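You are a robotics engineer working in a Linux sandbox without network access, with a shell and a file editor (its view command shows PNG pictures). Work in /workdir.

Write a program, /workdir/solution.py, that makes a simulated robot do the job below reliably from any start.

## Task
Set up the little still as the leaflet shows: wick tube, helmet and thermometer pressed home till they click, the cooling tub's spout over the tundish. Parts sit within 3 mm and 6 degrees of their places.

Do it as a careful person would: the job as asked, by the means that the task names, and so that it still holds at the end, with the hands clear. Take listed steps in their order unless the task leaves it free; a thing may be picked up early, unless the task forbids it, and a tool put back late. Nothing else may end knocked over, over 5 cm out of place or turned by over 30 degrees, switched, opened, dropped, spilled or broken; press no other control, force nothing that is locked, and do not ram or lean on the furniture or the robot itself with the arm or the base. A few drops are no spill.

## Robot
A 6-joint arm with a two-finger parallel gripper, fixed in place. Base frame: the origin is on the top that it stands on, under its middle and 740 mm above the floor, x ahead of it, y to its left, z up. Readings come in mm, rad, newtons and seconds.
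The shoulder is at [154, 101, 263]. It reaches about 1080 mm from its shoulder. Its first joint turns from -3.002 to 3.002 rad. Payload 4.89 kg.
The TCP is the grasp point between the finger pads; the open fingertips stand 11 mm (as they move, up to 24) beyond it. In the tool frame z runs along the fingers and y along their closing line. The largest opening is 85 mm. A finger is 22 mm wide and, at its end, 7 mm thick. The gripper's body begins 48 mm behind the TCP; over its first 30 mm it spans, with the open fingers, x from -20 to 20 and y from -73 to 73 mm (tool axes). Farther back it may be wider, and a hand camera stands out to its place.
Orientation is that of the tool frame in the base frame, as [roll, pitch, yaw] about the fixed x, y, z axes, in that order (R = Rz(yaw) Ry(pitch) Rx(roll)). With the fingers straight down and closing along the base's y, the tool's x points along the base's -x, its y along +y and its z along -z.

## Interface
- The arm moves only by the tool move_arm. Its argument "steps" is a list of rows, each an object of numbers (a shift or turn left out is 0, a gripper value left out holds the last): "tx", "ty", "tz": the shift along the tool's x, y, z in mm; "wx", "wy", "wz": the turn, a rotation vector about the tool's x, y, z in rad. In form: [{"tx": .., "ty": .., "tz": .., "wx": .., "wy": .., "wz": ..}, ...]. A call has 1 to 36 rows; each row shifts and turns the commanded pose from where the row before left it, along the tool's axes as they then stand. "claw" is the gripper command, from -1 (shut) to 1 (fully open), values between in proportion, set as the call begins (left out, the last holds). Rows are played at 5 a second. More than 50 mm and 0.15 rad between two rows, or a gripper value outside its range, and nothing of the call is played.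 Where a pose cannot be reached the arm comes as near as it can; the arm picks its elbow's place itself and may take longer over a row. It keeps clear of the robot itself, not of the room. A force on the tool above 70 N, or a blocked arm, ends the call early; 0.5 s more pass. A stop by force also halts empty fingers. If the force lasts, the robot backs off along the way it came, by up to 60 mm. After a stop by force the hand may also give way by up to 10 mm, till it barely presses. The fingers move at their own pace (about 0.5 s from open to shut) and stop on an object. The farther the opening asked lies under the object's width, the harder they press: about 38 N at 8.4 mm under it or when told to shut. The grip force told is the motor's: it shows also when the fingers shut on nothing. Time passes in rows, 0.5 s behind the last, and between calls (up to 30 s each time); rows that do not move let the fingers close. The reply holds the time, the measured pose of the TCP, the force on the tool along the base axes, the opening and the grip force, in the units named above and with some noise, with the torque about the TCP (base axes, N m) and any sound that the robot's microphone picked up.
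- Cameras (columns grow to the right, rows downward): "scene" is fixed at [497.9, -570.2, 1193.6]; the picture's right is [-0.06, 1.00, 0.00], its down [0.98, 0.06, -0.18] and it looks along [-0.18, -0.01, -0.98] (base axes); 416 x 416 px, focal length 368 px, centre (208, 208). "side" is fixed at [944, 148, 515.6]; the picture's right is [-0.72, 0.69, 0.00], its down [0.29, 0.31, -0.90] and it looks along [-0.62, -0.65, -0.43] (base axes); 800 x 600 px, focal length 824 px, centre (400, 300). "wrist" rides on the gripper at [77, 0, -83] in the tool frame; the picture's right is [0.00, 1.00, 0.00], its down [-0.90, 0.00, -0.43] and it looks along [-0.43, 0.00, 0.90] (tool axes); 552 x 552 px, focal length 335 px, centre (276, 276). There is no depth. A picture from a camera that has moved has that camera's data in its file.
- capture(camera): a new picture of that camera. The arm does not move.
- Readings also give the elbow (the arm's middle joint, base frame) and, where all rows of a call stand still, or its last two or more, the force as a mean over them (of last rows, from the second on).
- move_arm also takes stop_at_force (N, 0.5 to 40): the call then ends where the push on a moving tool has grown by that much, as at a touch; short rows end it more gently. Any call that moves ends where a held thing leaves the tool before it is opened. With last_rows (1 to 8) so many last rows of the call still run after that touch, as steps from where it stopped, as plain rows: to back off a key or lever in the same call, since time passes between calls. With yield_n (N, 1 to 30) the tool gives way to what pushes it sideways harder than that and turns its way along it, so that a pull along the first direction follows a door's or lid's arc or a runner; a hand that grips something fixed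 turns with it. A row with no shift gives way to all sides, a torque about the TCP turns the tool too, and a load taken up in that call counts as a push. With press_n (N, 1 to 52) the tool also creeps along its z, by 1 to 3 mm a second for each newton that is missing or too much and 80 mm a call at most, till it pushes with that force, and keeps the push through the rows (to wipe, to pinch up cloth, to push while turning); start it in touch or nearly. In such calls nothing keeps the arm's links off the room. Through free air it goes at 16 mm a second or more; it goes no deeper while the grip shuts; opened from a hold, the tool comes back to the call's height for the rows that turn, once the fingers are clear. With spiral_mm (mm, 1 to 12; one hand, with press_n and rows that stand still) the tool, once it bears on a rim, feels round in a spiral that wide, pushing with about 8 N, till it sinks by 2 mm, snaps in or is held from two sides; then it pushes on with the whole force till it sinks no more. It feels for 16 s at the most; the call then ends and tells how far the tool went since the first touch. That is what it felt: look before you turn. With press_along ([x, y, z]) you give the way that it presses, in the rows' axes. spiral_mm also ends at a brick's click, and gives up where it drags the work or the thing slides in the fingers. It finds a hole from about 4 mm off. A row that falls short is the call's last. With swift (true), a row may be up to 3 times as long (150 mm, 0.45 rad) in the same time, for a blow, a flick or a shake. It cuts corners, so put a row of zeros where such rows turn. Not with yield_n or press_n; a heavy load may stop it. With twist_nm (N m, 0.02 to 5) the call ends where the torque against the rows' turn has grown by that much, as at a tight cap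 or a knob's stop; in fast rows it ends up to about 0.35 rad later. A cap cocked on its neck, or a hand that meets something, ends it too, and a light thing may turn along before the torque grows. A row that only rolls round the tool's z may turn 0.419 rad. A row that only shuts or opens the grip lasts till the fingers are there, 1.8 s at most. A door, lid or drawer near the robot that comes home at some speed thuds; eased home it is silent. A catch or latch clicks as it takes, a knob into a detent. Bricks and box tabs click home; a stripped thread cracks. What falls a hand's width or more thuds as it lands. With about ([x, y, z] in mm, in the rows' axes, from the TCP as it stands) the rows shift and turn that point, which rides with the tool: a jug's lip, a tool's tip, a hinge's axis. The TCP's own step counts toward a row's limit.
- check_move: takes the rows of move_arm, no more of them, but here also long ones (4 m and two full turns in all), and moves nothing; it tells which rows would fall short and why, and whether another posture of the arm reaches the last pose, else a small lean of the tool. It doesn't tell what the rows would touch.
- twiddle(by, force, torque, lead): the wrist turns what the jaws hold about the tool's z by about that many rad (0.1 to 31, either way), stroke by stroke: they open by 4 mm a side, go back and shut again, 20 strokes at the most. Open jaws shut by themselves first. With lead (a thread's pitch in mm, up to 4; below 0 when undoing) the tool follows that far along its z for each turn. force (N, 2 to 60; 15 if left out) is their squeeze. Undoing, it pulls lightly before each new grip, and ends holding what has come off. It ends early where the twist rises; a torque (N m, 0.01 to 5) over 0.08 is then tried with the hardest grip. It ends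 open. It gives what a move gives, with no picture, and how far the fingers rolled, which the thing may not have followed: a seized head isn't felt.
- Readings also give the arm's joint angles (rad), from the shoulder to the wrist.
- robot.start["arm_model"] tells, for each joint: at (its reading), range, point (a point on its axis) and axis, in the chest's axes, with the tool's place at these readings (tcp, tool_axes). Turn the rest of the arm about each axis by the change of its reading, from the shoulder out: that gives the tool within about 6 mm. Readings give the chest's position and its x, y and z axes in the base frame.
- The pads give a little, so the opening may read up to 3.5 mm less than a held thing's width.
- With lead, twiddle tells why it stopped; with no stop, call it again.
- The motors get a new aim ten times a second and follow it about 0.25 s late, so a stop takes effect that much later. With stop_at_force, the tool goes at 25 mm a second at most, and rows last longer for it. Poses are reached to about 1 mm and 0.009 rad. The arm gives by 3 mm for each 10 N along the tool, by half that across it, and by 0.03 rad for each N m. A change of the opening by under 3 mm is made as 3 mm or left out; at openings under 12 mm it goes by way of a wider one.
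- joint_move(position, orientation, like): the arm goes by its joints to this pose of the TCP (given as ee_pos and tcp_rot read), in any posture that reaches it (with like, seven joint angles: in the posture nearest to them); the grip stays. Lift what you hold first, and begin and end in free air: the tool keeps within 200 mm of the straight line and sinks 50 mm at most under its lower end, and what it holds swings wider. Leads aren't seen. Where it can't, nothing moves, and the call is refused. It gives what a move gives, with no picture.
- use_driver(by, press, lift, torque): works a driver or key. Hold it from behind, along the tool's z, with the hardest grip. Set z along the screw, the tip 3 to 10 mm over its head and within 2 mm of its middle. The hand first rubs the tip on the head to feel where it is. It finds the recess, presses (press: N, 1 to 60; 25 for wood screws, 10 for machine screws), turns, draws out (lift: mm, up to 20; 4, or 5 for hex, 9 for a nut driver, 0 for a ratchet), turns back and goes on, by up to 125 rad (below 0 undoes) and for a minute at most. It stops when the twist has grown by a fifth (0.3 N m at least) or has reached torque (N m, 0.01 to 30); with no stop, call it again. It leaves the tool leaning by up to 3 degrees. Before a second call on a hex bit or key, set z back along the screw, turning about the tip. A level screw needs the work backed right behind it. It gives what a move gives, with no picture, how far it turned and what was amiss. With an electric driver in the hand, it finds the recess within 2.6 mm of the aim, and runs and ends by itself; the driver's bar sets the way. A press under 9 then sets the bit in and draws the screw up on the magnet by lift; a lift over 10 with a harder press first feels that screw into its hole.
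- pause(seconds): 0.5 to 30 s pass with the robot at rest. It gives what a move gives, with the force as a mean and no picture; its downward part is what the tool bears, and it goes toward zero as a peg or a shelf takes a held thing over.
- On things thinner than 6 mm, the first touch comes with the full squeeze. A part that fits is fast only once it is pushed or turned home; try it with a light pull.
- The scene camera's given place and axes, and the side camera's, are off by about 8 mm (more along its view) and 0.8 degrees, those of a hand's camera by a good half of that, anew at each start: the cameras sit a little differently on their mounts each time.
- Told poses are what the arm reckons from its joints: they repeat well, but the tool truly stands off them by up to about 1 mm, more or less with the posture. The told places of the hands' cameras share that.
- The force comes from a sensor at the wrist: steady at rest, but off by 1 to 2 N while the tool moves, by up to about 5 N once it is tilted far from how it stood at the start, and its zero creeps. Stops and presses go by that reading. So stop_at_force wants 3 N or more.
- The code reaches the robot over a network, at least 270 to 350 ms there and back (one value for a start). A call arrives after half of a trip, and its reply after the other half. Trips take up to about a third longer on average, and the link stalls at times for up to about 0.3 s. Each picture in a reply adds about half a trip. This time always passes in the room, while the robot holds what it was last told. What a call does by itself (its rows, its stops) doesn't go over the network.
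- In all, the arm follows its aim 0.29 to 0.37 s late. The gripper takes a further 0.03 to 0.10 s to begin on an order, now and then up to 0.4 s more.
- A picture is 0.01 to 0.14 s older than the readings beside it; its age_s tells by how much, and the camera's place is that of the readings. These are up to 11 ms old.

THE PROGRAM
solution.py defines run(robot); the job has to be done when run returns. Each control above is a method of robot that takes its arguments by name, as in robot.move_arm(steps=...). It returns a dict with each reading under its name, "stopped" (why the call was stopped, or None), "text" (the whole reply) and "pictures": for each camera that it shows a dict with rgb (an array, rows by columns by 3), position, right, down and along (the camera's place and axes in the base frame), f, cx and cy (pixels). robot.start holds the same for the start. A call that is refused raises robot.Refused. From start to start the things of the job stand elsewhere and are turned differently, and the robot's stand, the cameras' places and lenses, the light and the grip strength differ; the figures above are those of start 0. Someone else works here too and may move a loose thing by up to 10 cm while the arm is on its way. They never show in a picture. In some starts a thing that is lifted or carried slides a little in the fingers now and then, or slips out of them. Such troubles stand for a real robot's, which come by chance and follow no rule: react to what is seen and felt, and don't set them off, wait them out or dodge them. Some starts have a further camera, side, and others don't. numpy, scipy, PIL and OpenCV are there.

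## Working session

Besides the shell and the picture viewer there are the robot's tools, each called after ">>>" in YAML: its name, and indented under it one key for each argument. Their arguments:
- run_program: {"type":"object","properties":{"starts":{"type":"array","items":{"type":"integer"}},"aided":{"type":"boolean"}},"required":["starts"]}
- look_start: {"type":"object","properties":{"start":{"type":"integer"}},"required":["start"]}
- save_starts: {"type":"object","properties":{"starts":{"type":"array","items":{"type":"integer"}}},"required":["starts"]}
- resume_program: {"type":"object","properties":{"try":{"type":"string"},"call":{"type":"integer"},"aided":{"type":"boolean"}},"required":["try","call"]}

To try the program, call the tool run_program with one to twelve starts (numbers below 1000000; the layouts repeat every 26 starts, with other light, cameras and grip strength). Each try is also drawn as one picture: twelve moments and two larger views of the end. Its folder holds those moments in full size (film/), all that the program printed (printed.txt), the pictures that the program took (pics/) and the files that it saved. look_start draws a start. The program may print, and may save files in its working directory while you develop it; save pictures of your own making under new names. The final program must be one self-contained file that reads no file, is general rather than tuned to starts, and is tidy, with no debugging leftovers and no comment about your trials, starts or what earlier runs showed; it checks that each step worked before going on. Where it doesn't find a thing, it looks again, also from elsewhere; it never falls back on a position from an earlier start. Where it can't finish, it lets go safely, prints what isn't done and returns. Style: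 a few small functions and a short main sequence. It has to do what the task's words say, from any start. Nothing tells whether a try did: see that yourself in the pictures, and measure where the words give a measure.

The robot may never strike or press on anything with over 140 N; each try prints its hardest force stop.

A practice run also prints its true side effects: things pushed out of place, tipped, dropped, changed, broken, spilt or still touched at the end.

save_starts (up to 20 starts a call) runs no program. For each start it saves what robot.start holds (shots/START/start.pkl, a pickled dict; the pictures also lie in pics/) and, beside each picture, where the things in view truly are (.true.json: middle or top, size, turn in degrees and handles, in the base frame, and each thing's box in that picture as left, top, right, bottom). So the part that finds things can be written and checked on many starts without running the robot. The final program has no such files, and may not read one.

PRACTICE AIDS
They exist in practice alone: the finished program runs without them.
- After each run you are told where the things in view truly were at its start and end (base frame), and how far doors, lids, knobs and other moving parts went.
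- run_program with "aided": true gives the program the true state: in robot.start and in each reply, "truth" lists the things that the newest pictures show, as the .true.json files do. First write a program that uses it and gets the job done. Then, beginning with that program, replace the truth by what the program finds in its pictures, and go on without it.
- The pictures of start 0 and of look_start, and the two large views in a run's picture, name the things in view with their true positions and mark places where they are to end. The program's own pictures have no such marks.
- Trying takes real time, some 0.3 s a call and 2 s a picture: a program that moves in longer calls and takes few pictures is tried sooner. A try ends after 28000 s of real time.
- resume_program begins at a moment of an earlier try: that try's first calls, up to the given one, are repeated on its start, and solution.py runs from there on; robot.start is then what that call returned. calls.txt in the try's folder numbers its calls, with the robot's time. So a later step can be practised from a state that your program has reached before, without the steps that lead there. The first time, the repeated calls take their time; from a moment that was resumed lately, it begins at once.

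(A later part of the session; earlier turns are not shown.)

```bash
cd /workdir && cat src/j_job.py
```

```text
# ---------------------------------------------------------------- putting the still together

FIRM, HARD = 9.0, 52.0      # pushes, in newtons, that bed a part down and that make any catch take
BRINK = 170.0               # farther in front of the board's middle than this, the table's edge is near
LEG = 14                    # a load is looked at after so many steps


def take(arm, plan):
    """Goes to a part, making sure up to the last that it is there, grips it and lifts it."""
    arm.plan, part = plan, plan.part
    planned, grasp, views = part.pose, inverse(part.pose) @ plan.pick, []
    arm.approach(plan.pick, plan.width + PLAY)
    for distance in (HOVER, 0):
        views.append(arm.look())
        if lose_moved(arm, views[-1:], part.middle):
            raise Trouble("something has been moved")
        locate(part, views, arm.others(part))
        pick = part.nearest(part.pose, planned) @ grasp
        if differ(pick, plan.pick, 6, 0.2):
            raise Trouble("it has moved")
        arm.settle(backed(pick, distance))
        if distance and arm.feel(pick, 6, 5):
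            raise Trouble("something is in the fingers' way")
    arm.grip(part, plan.width)
    with suppress(Trouble):
        locate(part, [arm.look()], arm.others(part), gripped=True)
    arm.hold(part, part.pose)
    arm.shift(UP * plan.lift)


def credit(distance, angle):
    """How readily it is believed that a load has moved so far in the fingers."""
    return 1 - np.minimum(0.035 * distance, 0.2) - min(2.5 * angle, 0.2)


def swung(part, view, pads, down, closing):
    """The likeliest few poses of a part that has slid and swung between the pads, or drooped to one side of them."""
    swings = np.arange(-60, 61) * min(0.09, 2.5 / part.shape.reach)
    droops = swings if abs((part.middle - pads) @ closing) > 25 else [0]
    turns = [a * closing + b * np.cross(down, closing) for a, b in itertools.product(swings, droops)
             if np.hypot(a, b) < (0.28 if a and b else 1.6)]
    slides, guesses = np.arange(0, 19, 2), []
    for turn in turns:
        pose = nudged(part.pose, np.r_[0, 0, 0, turn], pads)
        scores = agreement(part.shape, pose, [view], [], np.outer(slides, down)) * credit(slides, np.linalg.norm(turn))
        guesses.append((scores.max(), frame(slides[scores.argmax()] * down) @ pose))
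    return [pose for _, pose in sorted(guesses, key=lambda guess: -guess[0])[:6]]


def held_pose(arm, view):
    """The load's pose as a view shows it; the one that it was thought to have if it doesn't show well enough."""
    part, tool = arm.load, arm.tool
    across, closing, along = tool[:3, :3].T
    down, pads = unit(closing * closing[2] - UP), apply(tool, (0, 0, fingertip(arm.opening) - 8))
    turns = [0.03 * np.r_[np.cross(axis, part.middle - pads), axis] for axis in (closing, across, along)]
    freedoms = np.array([np.r_[way, 0, 0, 0] for way in (down, np.cross(down, closing), closing)] + turns)

    def merit(pose):
        return agreement(part.shape, pose, [view], [])[0] * credit(*apart(pose, part.pose))

    fits = [fit(part.shape, pose, [view], freedoms, count=500, hold=(10, 400, 200, 30, 100, 100))
            for pose in [part.pose, *swung(part, view, pads, down, closing)]]
    best = max(fit(part.shape, part.pose, [view], freedoms[:3], count=500, hold=(30, 30, 200)), *fits, key=merit)
    if merit(best) < 0.2:
        best = max((jogged(part.shape, pose, [view], [], 1.5, 0.1) for pose in (part.pose, best)), key=merit)
        return best if merit(best) > 0.23 else part.pose
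    rolled = turned(part.shape, best, [view], [], 0.14) if part.fold == 1 else best
    return rolled if apart(rolled, best)[1] > 0.045 else best


def carry(arm, goal, board):
    """Takes the load to a tool pose, low and feeling its way; tells whether it still sits in the hand as it did."""
    def fall(tool):
        pose = tool @ arm.in_hand
        return underside(arm.load.shape, pose) + max(-BRINK - (inverse(board.pose) @ pose)[1, 3], 0)

    poses = find_low_route(arm.tool, goal, arm.room, fall)
    if poses is None:
        raise Trouble("there is no free way to carry it")
    for leg in (poses[first:first + LEG + 1] for first in range(0, len(poses) - 1, LEG)):
        touched = arm.play(leg, stop_at_force=10)
        if differ(seen := held_pose(arm, arm.look()), arm.load.pose, 6, 0.12):
            arm.hold(arm.load, seen)
            return False
        if touched or differ(arm.tool, leg[-1], 15, 0.1):
            raise Trouble("it does not get through")
    arm.settle(goal, 1)
    return True


def arm_error(arm, view, board):
    """The shift by which the board shows off its place: the arm's own error in this posture."""
    seen = fit(board.shape, board.pose, [view], ON_TABLE[:2], arm.others(board), count=900, hold=10)
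    return seen @ inverse(board.pose)


def sighted(arm, thing, mouth, radius, views, error=np.eye(4)):
    """A copy of a thing, shifted so that the portion round its mouth suits the views."""
    portion = thing.shape.portion(lambda points: np.linalg.norm(points - mouth, axis=1) < radius)
    seen = fit(portion, error @ thing.pose, views, ON_TABLE[:2], arm.others(thing), count=400, hold=20)
    return replace(thing, pose=seen)


def aim(arm, part, board):
    """From over the seat, finds the tool's pose that puts the load into it."""
    view = arm.look()
    arm.hold(part, held_pose(arm, view))
    mouth = part.seat + UP * part.entry
    base = sighted(arm, part.base, mouth, 22 + part.shape.half[1], [view], arm_error(arm, view, board))
    return part.nearest(replace(part, base=base).home, part.pose) @ inverse(arm.in_hand)


def lower(arm, part, drop):
    """Feels the load down into its seat, down a chamfer or round a spiral if need be; tells whether it is in."""
    arm.settle(raised(drop, part.entry + 4), 0.2)
    if not arm.feel(raised(drop, -15), 7, 2):
        raise Trouble("there is nothing where its seat should be")
    for feeling in ({}, {"spiral_mm": 4}):
        if arm.tool[2, 3] - drop[2, 3] > part.slack:
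            arm.play([np.eye(4)] * 9, press_n=12, press_along=[float(-z) for z in arm.tool[2, :3]], **feeling)
    return arm.tool[2, 3] - drop[2, 3] <= part.slack


def press(arm, unloaded, force):
    """Pushes straight down, harder and harder, up to a force or a click."""
    for _ in range(14):
        push = arm.force - unloaded
        if arm.clicked or push[2] > force:
            break
        arm.shift((*0.08 * push[:2], -2.2))


def ease(arm, unloaded):
    """Gives way till the hand hardly presses any more."""
    for _ in range(5):
        push = arm.force - unloaded
        if push[2] < 6 and np.linalg.norm(push[:2]) < 2.5:
            break
        arm.shift((*0.1 * push[:2], 0.15 * max(push[2] - 2, 0)))


def seat(arm, part, drop):
    """Lowers the load and presses it home; tells whether it is in."""
    unloaded = arm.force
    entered = lower(arm, part, drop)
    if entered:
        press(arm, unloaded, HARD if part.clicks else FIRM)
        ease(arm, unloaded)
        drift = (arm.tool - drop)[:3, 3] * (1, 1, 0)
        if 0.4 < np.linalg.norm(drift) < 2:
            arm.shift(-drift)
    ease(arm, unloaded)
    return arm.clicked or (entered and (not part.clicks or arm.tool[2, 3] - drop[2, 3] < part.slack / 2))


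def hover(arm, part, drop, board):
    """Carries the load over its seat, turning the hand anew if it swings; gives the tool's pose that puts it in."""
    height = part.entry + ABOVE
    for _ in range(5):
        if carry(arm, raised(drop, height), board) and not differ(aimed := aim(arm, part, board), drop, 12, 0.15):
            return aimed
        tools = part.likenesses(part.home) @ inverse(arm.in_hand)
        drop, _ = best_tool(tools, arm.opening, arm.others(part), height, arm.awkwardness, WORST)
        if drop is None:
            break
    raise Trouble("it has swung too far in the fingers")


def put(arm, part, drop, board):
    """Carries the load to its seat and leaves it there, pressed home if it is to click."""
    for _ in range(3):
        drop = hover(arm, part, drop, board)
        if seat(arm, part, drop):
            arm.release()
            return
        arm.shift(UP * (drop[2, 3] + part.entry + ABOVE - arm.tool[2, 3]))
    raise Trouble("it does not go into its seat")


def push_home(arm, part):
    """Presses on a part's top with the shut fingertips."""
    top = apply(part.pose, part.crown)
    tools = [frame(top) @ spin(turn) @ pitch(np.pi) @ frame((0, 0, -fingertip(0))) for turn in all_round(15)]
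    tool, _ = best_tool(np.array(tools), 0, arm.others(part), 25, arm.awkwardness, WORST)
    if tool is None:
        raise Trouble("there is no way to press on it")
    arm.jaws(0)
    arm.travel(raised(tool, 25), 0.3)
    unloaded = arm.force
    if arm.feel(raised(tool, -5), 7, 2):
        press(arm, unloaded, HARD)
        ease(arm, unloaded)
    arm.shift(UP * HOVER)
    arm.jaws(WIDE)


def misfit(arm, part, board, views=()):
    """Looks at a part in its seat from two sides; tells how far off it is, in shares of what is allowed."""
    others, home = arm.others(part), part.nearest(part.home, part.pose)
    with suppress(Trouble):
        views = arm.look_round(part.home_middle, 140 + part.shape.reach, 2, part, views)
    for view in views:
        view.told = inverse(arm_error(arm, view, board)) @ view.told
    upright = turned(part.shape, home, views, others)
    leaning = [upright @ spin(turn) @ pitch(0.07) @ spin(-turn) for turn in all_round(60)]
    spans, hold = (4, 3, 3, 2, 2, 1.5, 1.5, 1, 1, 1), (3, 3, 3, 0.3, 0.3, 3)
    fits = [fit(part.shape, pose, views, TWISTS, others, spans, 500, hold) for pose in [upright, part.pose, *leaning]]
    scores = [agreement(part.shape, pose, views, others)[0] - 0.04 * (pose is not fits[0]) for pose in fits]
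    if max(scores) < 0.2:
        return np.inf, views
    part.pose = fits[np.argmax(scores)]
    home = part.nearest(part.home, part.pose)
    x, y, z = apply(part.pose - home, [part.shape.middle, part.crown]).T
    return max(*np.hypot(x, y) / 3, z[0] / 3, apart(part.pose, home)[1] / 0.07), views


def note_seated(arm, part, views):
    """Notes a seated part as upright and at its seat's height, with its mouth where the views show it."""
    x, y, _ = apply(part.pose, part.crown)
    part.pose = frame((x, y, part.home[2, 3])) @ spin(heading(part.pose[:3, 0]))
    part.pose = sighted(arm, part, part.crown, 12 + 1.2 * part.shape.half[1], views).pose
    part.seated = True


def recheck(arm, parts, board):
    """Looks again at the seated parts that are on top, and notes any that has been knocked out of place."""
    for number, part in reversed(list(enumerate(parts))):
        if part.seated and not part.clicks and not any(
                other.seated and (other.bridges_to is part or np.linalg.norm((other.pose - part.pose)[:2, 3]) < 10)
                for other in parts[number + 1:]):
            noted = part.pose
            off, views = misfit(arm, part, board)
            if views and off > (1.4 if part.shape.reach > 35 else 3):
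                print(f"{part.name}: it has been knocked out of place")
                part.seated = False
            else:
                part.pose = noted


def is_near_home(part):
    return not part.clicks and np.linalg.norm(part.middle - part.home_middle) < 12


def leans(part):
    """Whether a part stands in its seat, but aslant."""
    x, y, z = (part.pose - part.home)[:3, 3]
    return part.wobbly and np.hypot(x, y) < 6 and z < 3 and tilt_of(part.pose) > 0.02


def straighten(arm, part, board):
    """Shuts the jaws on a leaning part just where it belongs, which sets it straight in its play."""
    lean, upright = unit(part.pose[:3, 2] * (1, 1, 0)), replace(part, pose=part.nearest(part.home, part.pose))

    def awkwardness(tool):
        return arm.awkwardness(tool) + 12 * (part.fold == ROUND) * (1 - abs(tool[:3, 1] @ lean))

    plan = planner(upright, arm.others(part), awkwardness)(part.likenesses(upright.pose), 0)
    if plan:
        arm.approach(plan.pick, plan.width + 2 * PLAY)
        if not arm.feel(arm_error(arm, arm.look(), board) @ plan.pick, 6, 5):
            arm.jaws(0)
            arm.jaws(plan.width + PLAY)
        arm.release()


def sits_right(arm, part, board, views=()):
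    """Notes a part as seated if it has clicked, or if it shows in its place, set straight first if need be."""
    off, views = misfit(arm, part, board, views)
    for allowed in (0.75, 0.9, 1, 1):
        if off > allowed and leans(part):
            straighten(arm, part, board)
            off, views = misfit(arm, part, board)
    part.seated = False
    if arm.clicked if part.clicks else off < 1 + 0.05 * part.tries:
        note_seated(arm, part, views)
    return part.seated


def set_down(arm, drop, board):
    """Puts the load down gently, the tool at about this pose, and lets go of it."""
    for _ in range(3):
        height = next((height for height in (10, 20, 35) if arm.room(raised(drop, height)) > 3), 60)
        if carry(arm, raised(drop, height), board):
            break
    arm.feel(raised(arm.tool, -arm.tool[2, 3]), 6, 2)
    arm.release()


def push_free(arm, part):
    """Pushes a part that can't be taken where it lies to where there is more room."""
    first, last = plan_push(part, arm.others(part), arm.awkwardness)
    arm.shunned.append(first)
    arm.approach(first, 0)
    if not arm.feel(first, 6, 5):
        arm.feel(last, 6)
        part.lose()
    arm.shift(UP * HOVER)


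def rearrange(arm, part, board, spots):
    """Makes a part easier to take: lays it elsewhere, moves a neighbour aside, or pushes it free."""
    things, neighbours = arm.others(part), [other for other in arm.loose if other is not part and not arm.missing]
    plan = (plan_regrip(part, spots, things, arm.awkwardness)
            or plan_clearing(part, neighbours, spots, things, arm.awkwardness))
    if plan is None:
        push_free(arm, part)
    else:
        take(arm, plan)
        set_down(arm, plan.drop, board)
        if plan.part is not part:
            study(arm, plan.part, board)


def move_home(arm, plan, board):
    """Takes a part to its seat and makes sure that it sits right."""
    take(arm, plan)
    put(arm, plan.part, plan.drop, board)
    if plan.part.clicks and not arm.clicked:
        push_home(arm, plan.part)
    if not sits_right(arm, plan.part, board, [arm.look()]):
        raise Trouble("it does not sit right")


def let_go(arm, board):
    """Frees the hand after a mishap; a loose load goes back to where it was taken from."""
    with suppress(Trouble):
        if arm.load and not arm.clicked:
            set_down(arm, arm.plan.pick, board)
            return
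    with suppress(Trouble):
        if arm.load:
            arm.feel(raised(arm.tool, -arm.tool[2, 3]), 6)
        arm.release()


def install(arm, part, board, spots):
    """One try at putting a part in place, or at making that easier if tries keep failing; tells if it went well."""
    arm.plan, arm.heard = None, ""
    try:
        if is_near_home(part) and sits_right(arm, part, board):
            return True
        if part.tries % 5 < 4 and (plan := plan_move(part, arm.others(part), arm.awkwardness)):
            move_home(arm, plan, board)
        else:
            rearrange(arm, part, board, spots)
        return True
    except Trouble as trouble:
        print(f"{part.name}: {trouble}")
        arm.shunned += [arm.plan.pick, arm.plan.drop] if arm.plan else []
        let_go(arm, board)
        if part.clicks and arm.clicked and part.pose is not None:
            note_seated(arm, part, [])
        return part.seated


def take_stock(arm, part, parts, board):
    """Finds out how things lie after a mishap with a part."""
    if part.pose is not None:
        from_above(arm, find_nearby, part)
    for other in parts:
        search(arm, other, board)
    recheck(arm, parts, board)


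def assemble(arm, parts, board):
    """Puts the parts in their places in turn, trying again after a mishap."""
    places = [part.foot for part in parts if part.pose is not None] + [board.pose[:3, 3]]
    spots = np.array([a + share * (b - a) for a, b in itertools.permutations(places, 2) for share in (0, 0.25, 0.5)])
    while part := next((part for part in parts if not part.seated), None):
        if part.tries == 14:
            raise Trouble(f"the {part.name} could not be put in place")
        if part.tries or part.pose is None or tilt_of(part.pose) > 0.1:
            study(arm, part, board)
        if part.pose is None or not install(arm, part, board, spots):
            take_stock(arm, part, parts, board)
        elif part.seated:
            print(f"{part.name}: in place")
        part.tries += 1
        if all(part.seated for part in parts):
            recheck(arm, parts, board)


def run(robot):
    board = Thing("base board", board_shape(), top=16, seated=True)
    rack = Thing("rack", rack_shape(), top=8, holder=True)
    leaflet = Thing("leaflet", leaflet_shape(), motley=True)
    wall, stand = Thing("wall", wall_shape()), Thing("stand", stand_shape(), pose=np.eye(4))
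    parts = still_parts(board)
    arm = Arm(robot, [*parts, board, rack, leaflet, wall, stand])
    try:
        find_everything(arm, board, rack, leaflet, wall, parts)
        assemble(arm, parts, board)
        if not sits_right(arm, next(part for part in parts if part.bridges_to), board):
            raise Trouble("the swan neck does not stay straight")
    except Trouble as trouble:
        print(f"Stopped, as {trouble}. Not done: {', '.join(part.name for part in parts if not part.seated)}.")
    arm.rise_to(OVER_ALL)
```

```bash
cd /workdir && cat src/i_look.py src/h_move.py
```

```text
# ---------------------------------------------------------------- looking round

OVER_LEAFLET, OVER_PARTS = 305.0, 120.0     # heights at which the tool clears these
TABLE = (540, 285)                          # half the length and width that parts lie in, round the board
SURVEYS = ((330, (-90, 70)), (330, (200, 330)), (280, (-130, 20)))      # from how far, and along which rows


def board_in(view, shape, spot):
    """(agreement, pose) of the base board in a view whose camera may sit higher or lower than told."""
    found = sightings(shape, Clues([view], frame(spot), (330, 330), 5, []), [], rests(shape)[:1], 3)
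    poses = [fit(shape, pose, [view], TWISTS[[0, 1, 2, 5]], spans=(8, 6, 4, 3, 2, 1, 1)) for _, pose in found[:4]]
    return max(((agreement(shape, pose, [view], [])[0], raised(pose, -pose[2, 3])) for pose in poses),
               key=lambda sighting: sighting[0], default=(0, None))


def find_board(arm, board, scene):
    """Finds the base board from high over the spot that the scene camera watches, or from round it."""
    eye, along = scene.pose[:3, 3], scene.pose[:3, 2]
    for offset in sorted(grid(150, 150, 150).reshape(-1, 3), key=np.linalg.norm):
        spot = eye - along * eye[2] / along[2] + offset
        with suppress(Trouble):
            view = arm.look_at(spot, 500, slope=1.5)
            score, pose = board_in(view, board.shape, spot)
            if score > 0.38:
                board.pose, arm.wood = pose, view.wood
                return view
    raise Trouble("the base board is not in sight")


def find_leaflet(arm, leaflet, board, views):
    """Finds the leaflet, which stands behind the board and faces it."""
    behind, front = board.pose @ frame((0, 270, 0)), heading(-board.pose[:3, 1])
    for x in (0, -200, 200):
        with suppress(Trouble):
            views.append(arm.look_at(apply(board.pose, (x, 200, 100)), 540, slope=0.95, side=front))
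        score, pose = combed(leaflet.shape, views, behind, (420, 60), np.radians(np.arange(-15, 16, 3)))
        if score > 0.25:
            break
    leaflet.pose = pose


def calibrate_on(arm, board, views, offsets):
    """Finds how the camera sits on the hand, and just where the board lies; the fit starts from each of the offsets."""
    spans = (12, 8, 6, 4, 3, 2, 1.5, 1) * 2
    fits = [calibrate(board.shape, board.pose, arm.mount @ frame(offset), views, spans) for offset in offsets]
    score, board.pose, arm.mount = max(fits, key=lambda result: result[0])
    if score < 0.35:
        raise Trouble("the base board does not show as it should")
    for view in views:
        view.mount = arm.mount


def circle_board(arm, board):
    """Views of the board's ends from four sides."""
    views, ahead = [], heading(board.pose[:3, 0])
    for quarter, x in enumerate((70, -70, -70, 70)):
        side = ahead + (quarter + 0.5) * np.pi / 2
        views.append(arm.look_at(apply(board.pose, (x, 0, 30)), 260, views, slope=(1.13, 1.3)[quarter % 2], side=side))
    return views


def survey(arm, board, distance, rows):
    """Views that cover the table in rows along the board."""
    views = []
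    for row, y in enumerate(rows):
        side = heading(y * board.pose[:3, 1])
        for x in np.arange(-400, 401, 200) * (-1) ** row:
            with suppress(Trouble):
                views.append(arm.look_at(apply(board.pose, (x, y, 0)), distance, slope=1.5, side=side))
    return views


def find_rack(arm, rack, pipe, board, views):
    """Finds the rack by the swan neck that stands in it."""
    known, standing = arm.others(), raised(rests(pipe.shape)[0], rack.top)
    found = sightings(pipe.shape, Clues(views, board.pose, TABLE, 3, known), known, [standing], 3)
    if found and found[0][0] > 0.35:
        pipe.pose = found[0][1]
        pipe.pose = fit(pipe.shape, pipe.pose, best_views(views, pipe.middle), ON_TABLE, known, count=500)
        rack.pose = raised(pipe.pose, -pipe.pose[2, 3])


def in_dispute(arm, views):
    """The loose parts in whose places a missing one shows well, too."""
    def has_rival(part):
        near, others = best_views(views, part.middle), arm.others(part)
        rivals = near and all_sightings(arm.missing, Clues(near, frame(part.foot), (30, 30), 3, others), others, 1)
        return rivals and any(found and found[0][0] > 0.42 for found in rivals.values())

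    return [part for part in arm.loose if arm.missing and has_rival(part)]


def look_closer(arm, spot):
    """Finds whichever missing parts lie at a spot, from close by."""
    reach = max(part.shape.reach for part in arm.missing)
    arm.floor = min(OVER_PARTS, 40 + 2 * reach)
    with suppress(Trouble):
        near = arm.look_round(spot, min(145 + 2 * reach, 300), 3)
        identify(arm.missing, near, frame(spot * (1, 1, 0)), (20 + reach, 20 + reach), arm.others(), 0.28, 2)


def find_parts(arm, views, patch, half_sizes):
    """Finds missing parts in the views, with closer looks wherever one may be or may have been taken for another."""
    identify(arm.missing, views, patch, half_sizes, arm.others(), 0.5, 4)
    identify(arm.missing, views, patch, half_sizes, arm.others(), 0.45, 10)
    for part in in_dispute(arm, views):
        part.lose()
        look_closer(arm, part.lost_at)
    visited, visits = [], 4 + len(arm.missing)
    for hunch in identify(arm.missing, views, patch, half_sizes, arm.others(), 0.45, 10):
        if arm.missing and len(visited) < visits and all(np.linalg.norm(hunch - place) > 35 for place in visited):
            visited.append(hunch)
            look_closer(arm, hunch)


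def find_everything(arm, board, rack, leaflet, wall, parts):
    """Maps the table and calibrates the camera."""
    scene = View(arm.robot.start["pictures"]["scene"])
    arm.floor = OVER_LEAFLET
    high = find_board(arm, board, scene)
    wall.pose = board.pose @ frame((0, 460, 0))
    find_leaflet(arm, leaflet, board, [scene, high])
    arm.floor = OVER_PARTS
    views = [high, *circle_board(arm, board)]
    calibrate_on(arm, board, views, itertools.product((-9, 0, 9), repeat=3))
    for distance, rows in SURVEYS:
        if rack.pose is None:
            views += survey(arm, board, distance, rows)
            calibrate_on(arm, board, views, [(0, 0, 0)])
            find_rack(arm, rack, next(part for part in parts if part.bridges_to), board, views)
    leaflet.pose = fit(leaflet.shape, leaflet.pose, views, ON_TABLE, spans=(6, 4, 2, 1))
    find_parts(arm, views, board.pose, TABLE)
    arm.floor = -np.inf
    for part in parts:
        search(arm, part, board)


def matched(part, views, others, gripped=False):
    """The pose that suits the views best, near the one that the part was thought to have."""
    shifts = (grid(2, 2, 0.5) if gripped else grid(6, 6, 1)).reshape(-1, 3)
    scores = agreement(part.shape, part.pose, views, others, shifts) - 0.015 * np.linalg.norm(shifts, axis=1)
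    pose = frame(shifts[scores.argmax()]) @ part.pose
    if not gripped:
        pose = oriented(part.shape, pose, views, others)
    elif part.fold == 1:
        pose = turned(part.shape, pose, views, others, 0.14)
    return refined(part.shape, pose, views, others)


def should_show(part, views, others):
    """Whether enough of a part's place is open to one of the views to judge by."""
    return any(len(view.outline(part.shape, part.pose, others, 120)[0]) > 25 for view in views)


def locate(part, views, others, gripped=False):
    """Fits a part to some views, or fails if the last one should show it about where it was and doesn't."""
    if should_show(part, views[-1:], others):
        pose = matched(part, views, others, gripped)
        if agreement(part.shape, pose, views[-1:], others)[0] < (0.2 if gripped else 0.15):
            raise Trouble("it is not where it was")
        part.pose = pose


def lose_moved(arm, views, spot):
    """Forgets the places of the loose parts near a spot that plainly aren't there any more; tells if there are any."""
    def is_gone(part, others):
        shifts = grid(4, 4, 2).reshape(-1, 3)
        return should_show(part, views, others) and agreement(part.shape, part.pose, views, others, shifts).max() < 0.06

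    gone = [part for part in arm.loose if level_distance(part.middle, spot) < 200 and is_gone(part, arm.others(part))]
    for part in gone:
        part.lose()
    return bool(gone)


def find_in_seat(arm, part):
    """Finds a part that has fallen into its seat, or nearly."""
    views, others = arm.look_round(part.home_middle, 170 + part.shape.reach, 3), arm.others()
    pose = jogged(part.shape, part.home, views, others, 3)
    if agreement(part.shape, pose, views, others)[0] > 0.35:
        part.pose = pose


def find_nearby(arm, part):
    """Looks round the place where a part was last, for it and for any other that has been moved."""
    spot = (part.lost_at if part.pose is None else part.middle) * (1, 1, 0)
    views = arm.look_round(spot, 300, 3)
    lose_moved(arm, views, spot)
    find_parts(arm, views, frame(spot), (200, 200))


def find_anywhere(arm, board, distance, rows):
    find_parts(arm, survey(arm, board, distance, rows), board.pose @ frame((0, np.mean(rows), 0)), TABLE)


def from_above(arm, way, *details):
    """Tries a way of finding parts, with the tool kept clear of them wherever they may be."""
    arm.rise_to(OVER_PARTS)
    arm.floor = OVER_PARTS
    with suppress(Trouble):
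        way(arm, *details)
    arm.floor = -np.inf


def search(arm, part, board):
    """Finds a part if it is missing: in its seat if it fell near there, round where it was last, or anywhere."""
    ways = [(find_anywhere, board, distance, rows) for distance, rows in SURVEYS]
    if part.lost_at is not None:
        over_seat = part.due and level_distance(part.lost_at, part.home_middle) < 50 + part.shape.reach
        ways = [(find_in_seat, part)] * int(over_seat) + [(find_nearby, part)] + ways
    for way in ways:
        if part.pose is None:
            from_above(arm, *way)


def study(arm, part, board):
    """Finds just how a part lies, by close views from three sides."""
    search(arm, part, board)
    if part.pose is None:
        raise Trouble(f"the {part.name} is nowhere in sight")
    with suppress(Trouble):
        views, others = arm.look_round(part.middle, 150 + part.shape.reach, 3, part), arm.others(part)
        part.pose = jogged(part.shape, matched(part, views, others), views, others)
        if agreement(part.shape, part.pose, views, others)[0] < 0.27:
            part.lose()
# ---------------------------------------------------------------- moving

ROWS = 36       # in one call


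class Arm:
    """The robot, what it holds, and the things that it knows of."""

    def __init__(self, robot, things):
        self.robot, self.reply, self.things = robot, robot.start, things
        self.opening = WIDE
        self.load = self.in_hand = self.plan = None
        self.mount, self.wood = np.eye(4), None
        self.floor = -np.inf        # the tool stays above this while things are unaccounted for
        self.shunned = []           # tool poses that did not work out
        self.heard = ""

    @property
    def tool(self):
        return frame(self.reply["ee_pos"], Rotation.from_euler("xyz", self.reply["tcp_rot"]).as_rotvec())

    @property
    def force(self):
        return np.array(self.reply["wrist_force"])

    @property
    def clicked(self):
        """Whether something has snapped home and not popped out again."""
        return max(self.heard.rfind("snap"), self.heard.rfind("click")) > self.heard.rfind("pop")

    @property
    def missing(self):
        return [thing for thing in self.things if thing.base and thing.pose is None]

    @property
    def loose(self):
        return [thing for thing in self.others() if thing.base and not thing.seated]

    def others(self, *left_out):
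        return [thing for thing in self.things if thing.pose is not None and thing not in left_out]

    def room(self, tool):
        """The least gap round the arm and its load at a tool pose."""
        things = self.others(self.load)
        gap = min(body_gaps(tool, self.opening, things).min(), tool[2, 3] - self.floor + MARGIN)
        if self.load and gap > 0:
            gap = min(gap, gaps(load_balls(self.load.shape, tool @ self.in_hand), things).min())
        return gap

    def awkwardness(self, tool):
        cost = posture_cost(tool, np.delete(self.reply["joint angles"], 2))
        if cost < np.inf:
            cost += sum(5 * np.exp(-np.dot(apart(tool, failed), (1 / 60, 2))) for failed in self.shunned)
        return cost

    def play(self, poses, **options):
        """Plays the steps between the poses; tells why they stopped early, if they did."""
        steps = [(*(inverse(a) @ b)[:3, 3], *turn_between(a, b)) for a, b in zip(poses, poses[1:])]
        rows = [dict(zip(("tx", "ty", "tz", "wx", "wy", "wz"), map(float, step))) for step in steps]
        for first in range(0, len(rows), ROWS):
            try:
                self.reply = self.robot.move_arm(steps=rows[first:first + ROWS], **options)
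            except self.robot.Refused as refusal:
                raise Trouble(f"a move was refused: {refusal}") from refusal
            self.heard += str(self.reply.get("heard", ""))
            if self.load:
                self.load.pose = self.tool @ self.in_hand
                if self.reply["gripper_width"] < self.opening - 5:
                    self.load.lose()
                    self.load = None
                    raise Trouble("it slipped out of the fingers")
            if self.reply["stopped"]:
                break
        return self.reply["stopped"]

    def follow(self, way):
        """Runs along a way, easing in and out."""
        count = int(1.6 * strides(way, 30 if self.load else 44)) + 1
        poses = [way(s) for s in (1 - np.cos(np.linspace(0, np.pi, count + 1))) / 2]
        for leg in (poses[first:first + ROWS + 1] for first in range(0, count, ROWS)):
            if stopped := self.play(leg):
                raise Trouble(f"the arm was stopped: {stopped}")
            if differ(self.tool, leg[-1], 15, 0.1):
                raise Trouble("the arm has fallen short")

    def shift(self, offset):
        self.follow(straight(self.tool, frame(offset) @ self.tool))

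    def settle(self, goal, within=0.3):
        """Takes out what is left between the tool and its goal."""
        for _ in range(4):
            distance, angle = apart(self.tool, goal)
            if distance < within and angle < within / 100:
                return
            if distance > 40:
                break
            self.follow(straight(self.tool, goal))
        if apart(self.tool, goal)[0] > within + 1.5:
            raise Trouble("the arm does not get there")

    def travel(self, goal, within=3.0):
        route = find_route(self.tool, goal, self.room)
        if route is None:
            raise Trouble("there is no free way")
        for way in route:
            if strides(way, 1) > 1:
                self.follow(way)
        self.settle(goal, within)

    def rise_to(self, height):
        with suppress(Trouble):
            if self.tool[2, 3] < height:
                self.travel(raised(self.tool, height - self.tool[2, 3]))

    def feel(self, goal, force, step=3.0):
        """Goes straight to the goal, stopping at a touch; tells whether there was one."""
        way = straight(self.tool, goal)
        return self.play([way(s) for s in np.linspace(0, 1, strides(way, step) + 1)], stop_at_force=force)

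    def jaws(self, opening):
        self.opening = min(opening, WIDE)
        self.play([np.eye(4)] * 4, claw=2 * self.opening / WIDE - 1)

    def approach(self, tool, opening):
        """Goes to where the hand faces a pose with the jaws this far open; they are no wider on the way."""
        self.jaws(min(self.opening, opening))
        self.travel(backed(tool, HOVER), 1)
        self.jaws(opening)

    def grip(self, part, width):
        """Shuts the jaws on a part that stands between them."""
        self.jaws(0)
        self.opening = self.reply["gripper_width"]
        if abs(self.opening - width) > 4.5:
            raise Trouble("the jaws did not take it")
        self.hold(part, part.pose)

    def hold(self, part, pose):
        """Notes how a part sits in the hand."""
        self.load, self.in_hand, part.pose = part, inverse(self.tool) @ pose, pose

    def release(self):
        """Opens the jaws a little, if they are shut on something, and draws them back."""
        self.load = None
        if self.reply["grip_force"] > 5:
            self.jaws(self.opening + PLAY)
        if self.room(backed(self.tool, HOVER)) > min(self.room(self.tool), 2):
            self.follow(straight(self.tool, backed(self.tool, HOVER)))

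    def look(self):
        picture = self.robot.capture(camera="wrist")["pictures"]["wrist"]
        return View(picture, self.mount, self.reply["gripper_width"], self.wood)

    def look_at(self, point, distance, earlier=(), slope=1.13, side=None, subject=None):
        """A view of a point from a free spot, away from the earlier ones, and not past other things."""
        options, costs, others = [], [], self.others(subject)
        sights = [unit(point - view.pose[:3, 3]) for view in earlier]
        for turn, rise, farther in itertools.product(all_round(20), (1.5, 1.3, 1.13, 0.95, 0.8), (0, 35, 90)):
            camera = backed(frame(point) @ spin(turn) @ pitch(-rise - np.pi / 2) @ spin(-np.pi / 2), distance + farther)
            alike = sum(np.exp(-np.linalg.norm(camera[:3, 2] - sight) / 0.3) for sight in sights)
            aside = 0 if side is None else 3 * abs(wrap(turn - side))
            options.append(camera @ inverse(LENS))
            costs.append(self.awkwardness(options[-1]) + 8 * abs(rise - slope) + 12 * alike + aside + farther / 12)

        def drawback(tool, _):
            if self.room(tool) < MARGIN + 4 or body_gaps(tool, 20, self.others()).min() < MARGIN:
                return np.inf
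            return 10 * hidden(point + grid(8, 8, 8).reshape(-1, 3), (tool @ LENS)[:3, 3], others).mean()

        tool, _ = cheapest(options, costs, drawback, np.inf)
        if tool is None:
            raise Trouble("there is no spot to look from")
        self.travel(tool, 10)
        return self.look()

    def look_round(self, point, distance, count, subject=None, views=()):
        """Views of a point from several sides, added to those that there are."""
        views = list(views)
        while len(views) < count:
            views.append(self.look_at(point, distance, views, subject=subject))
        return views
```

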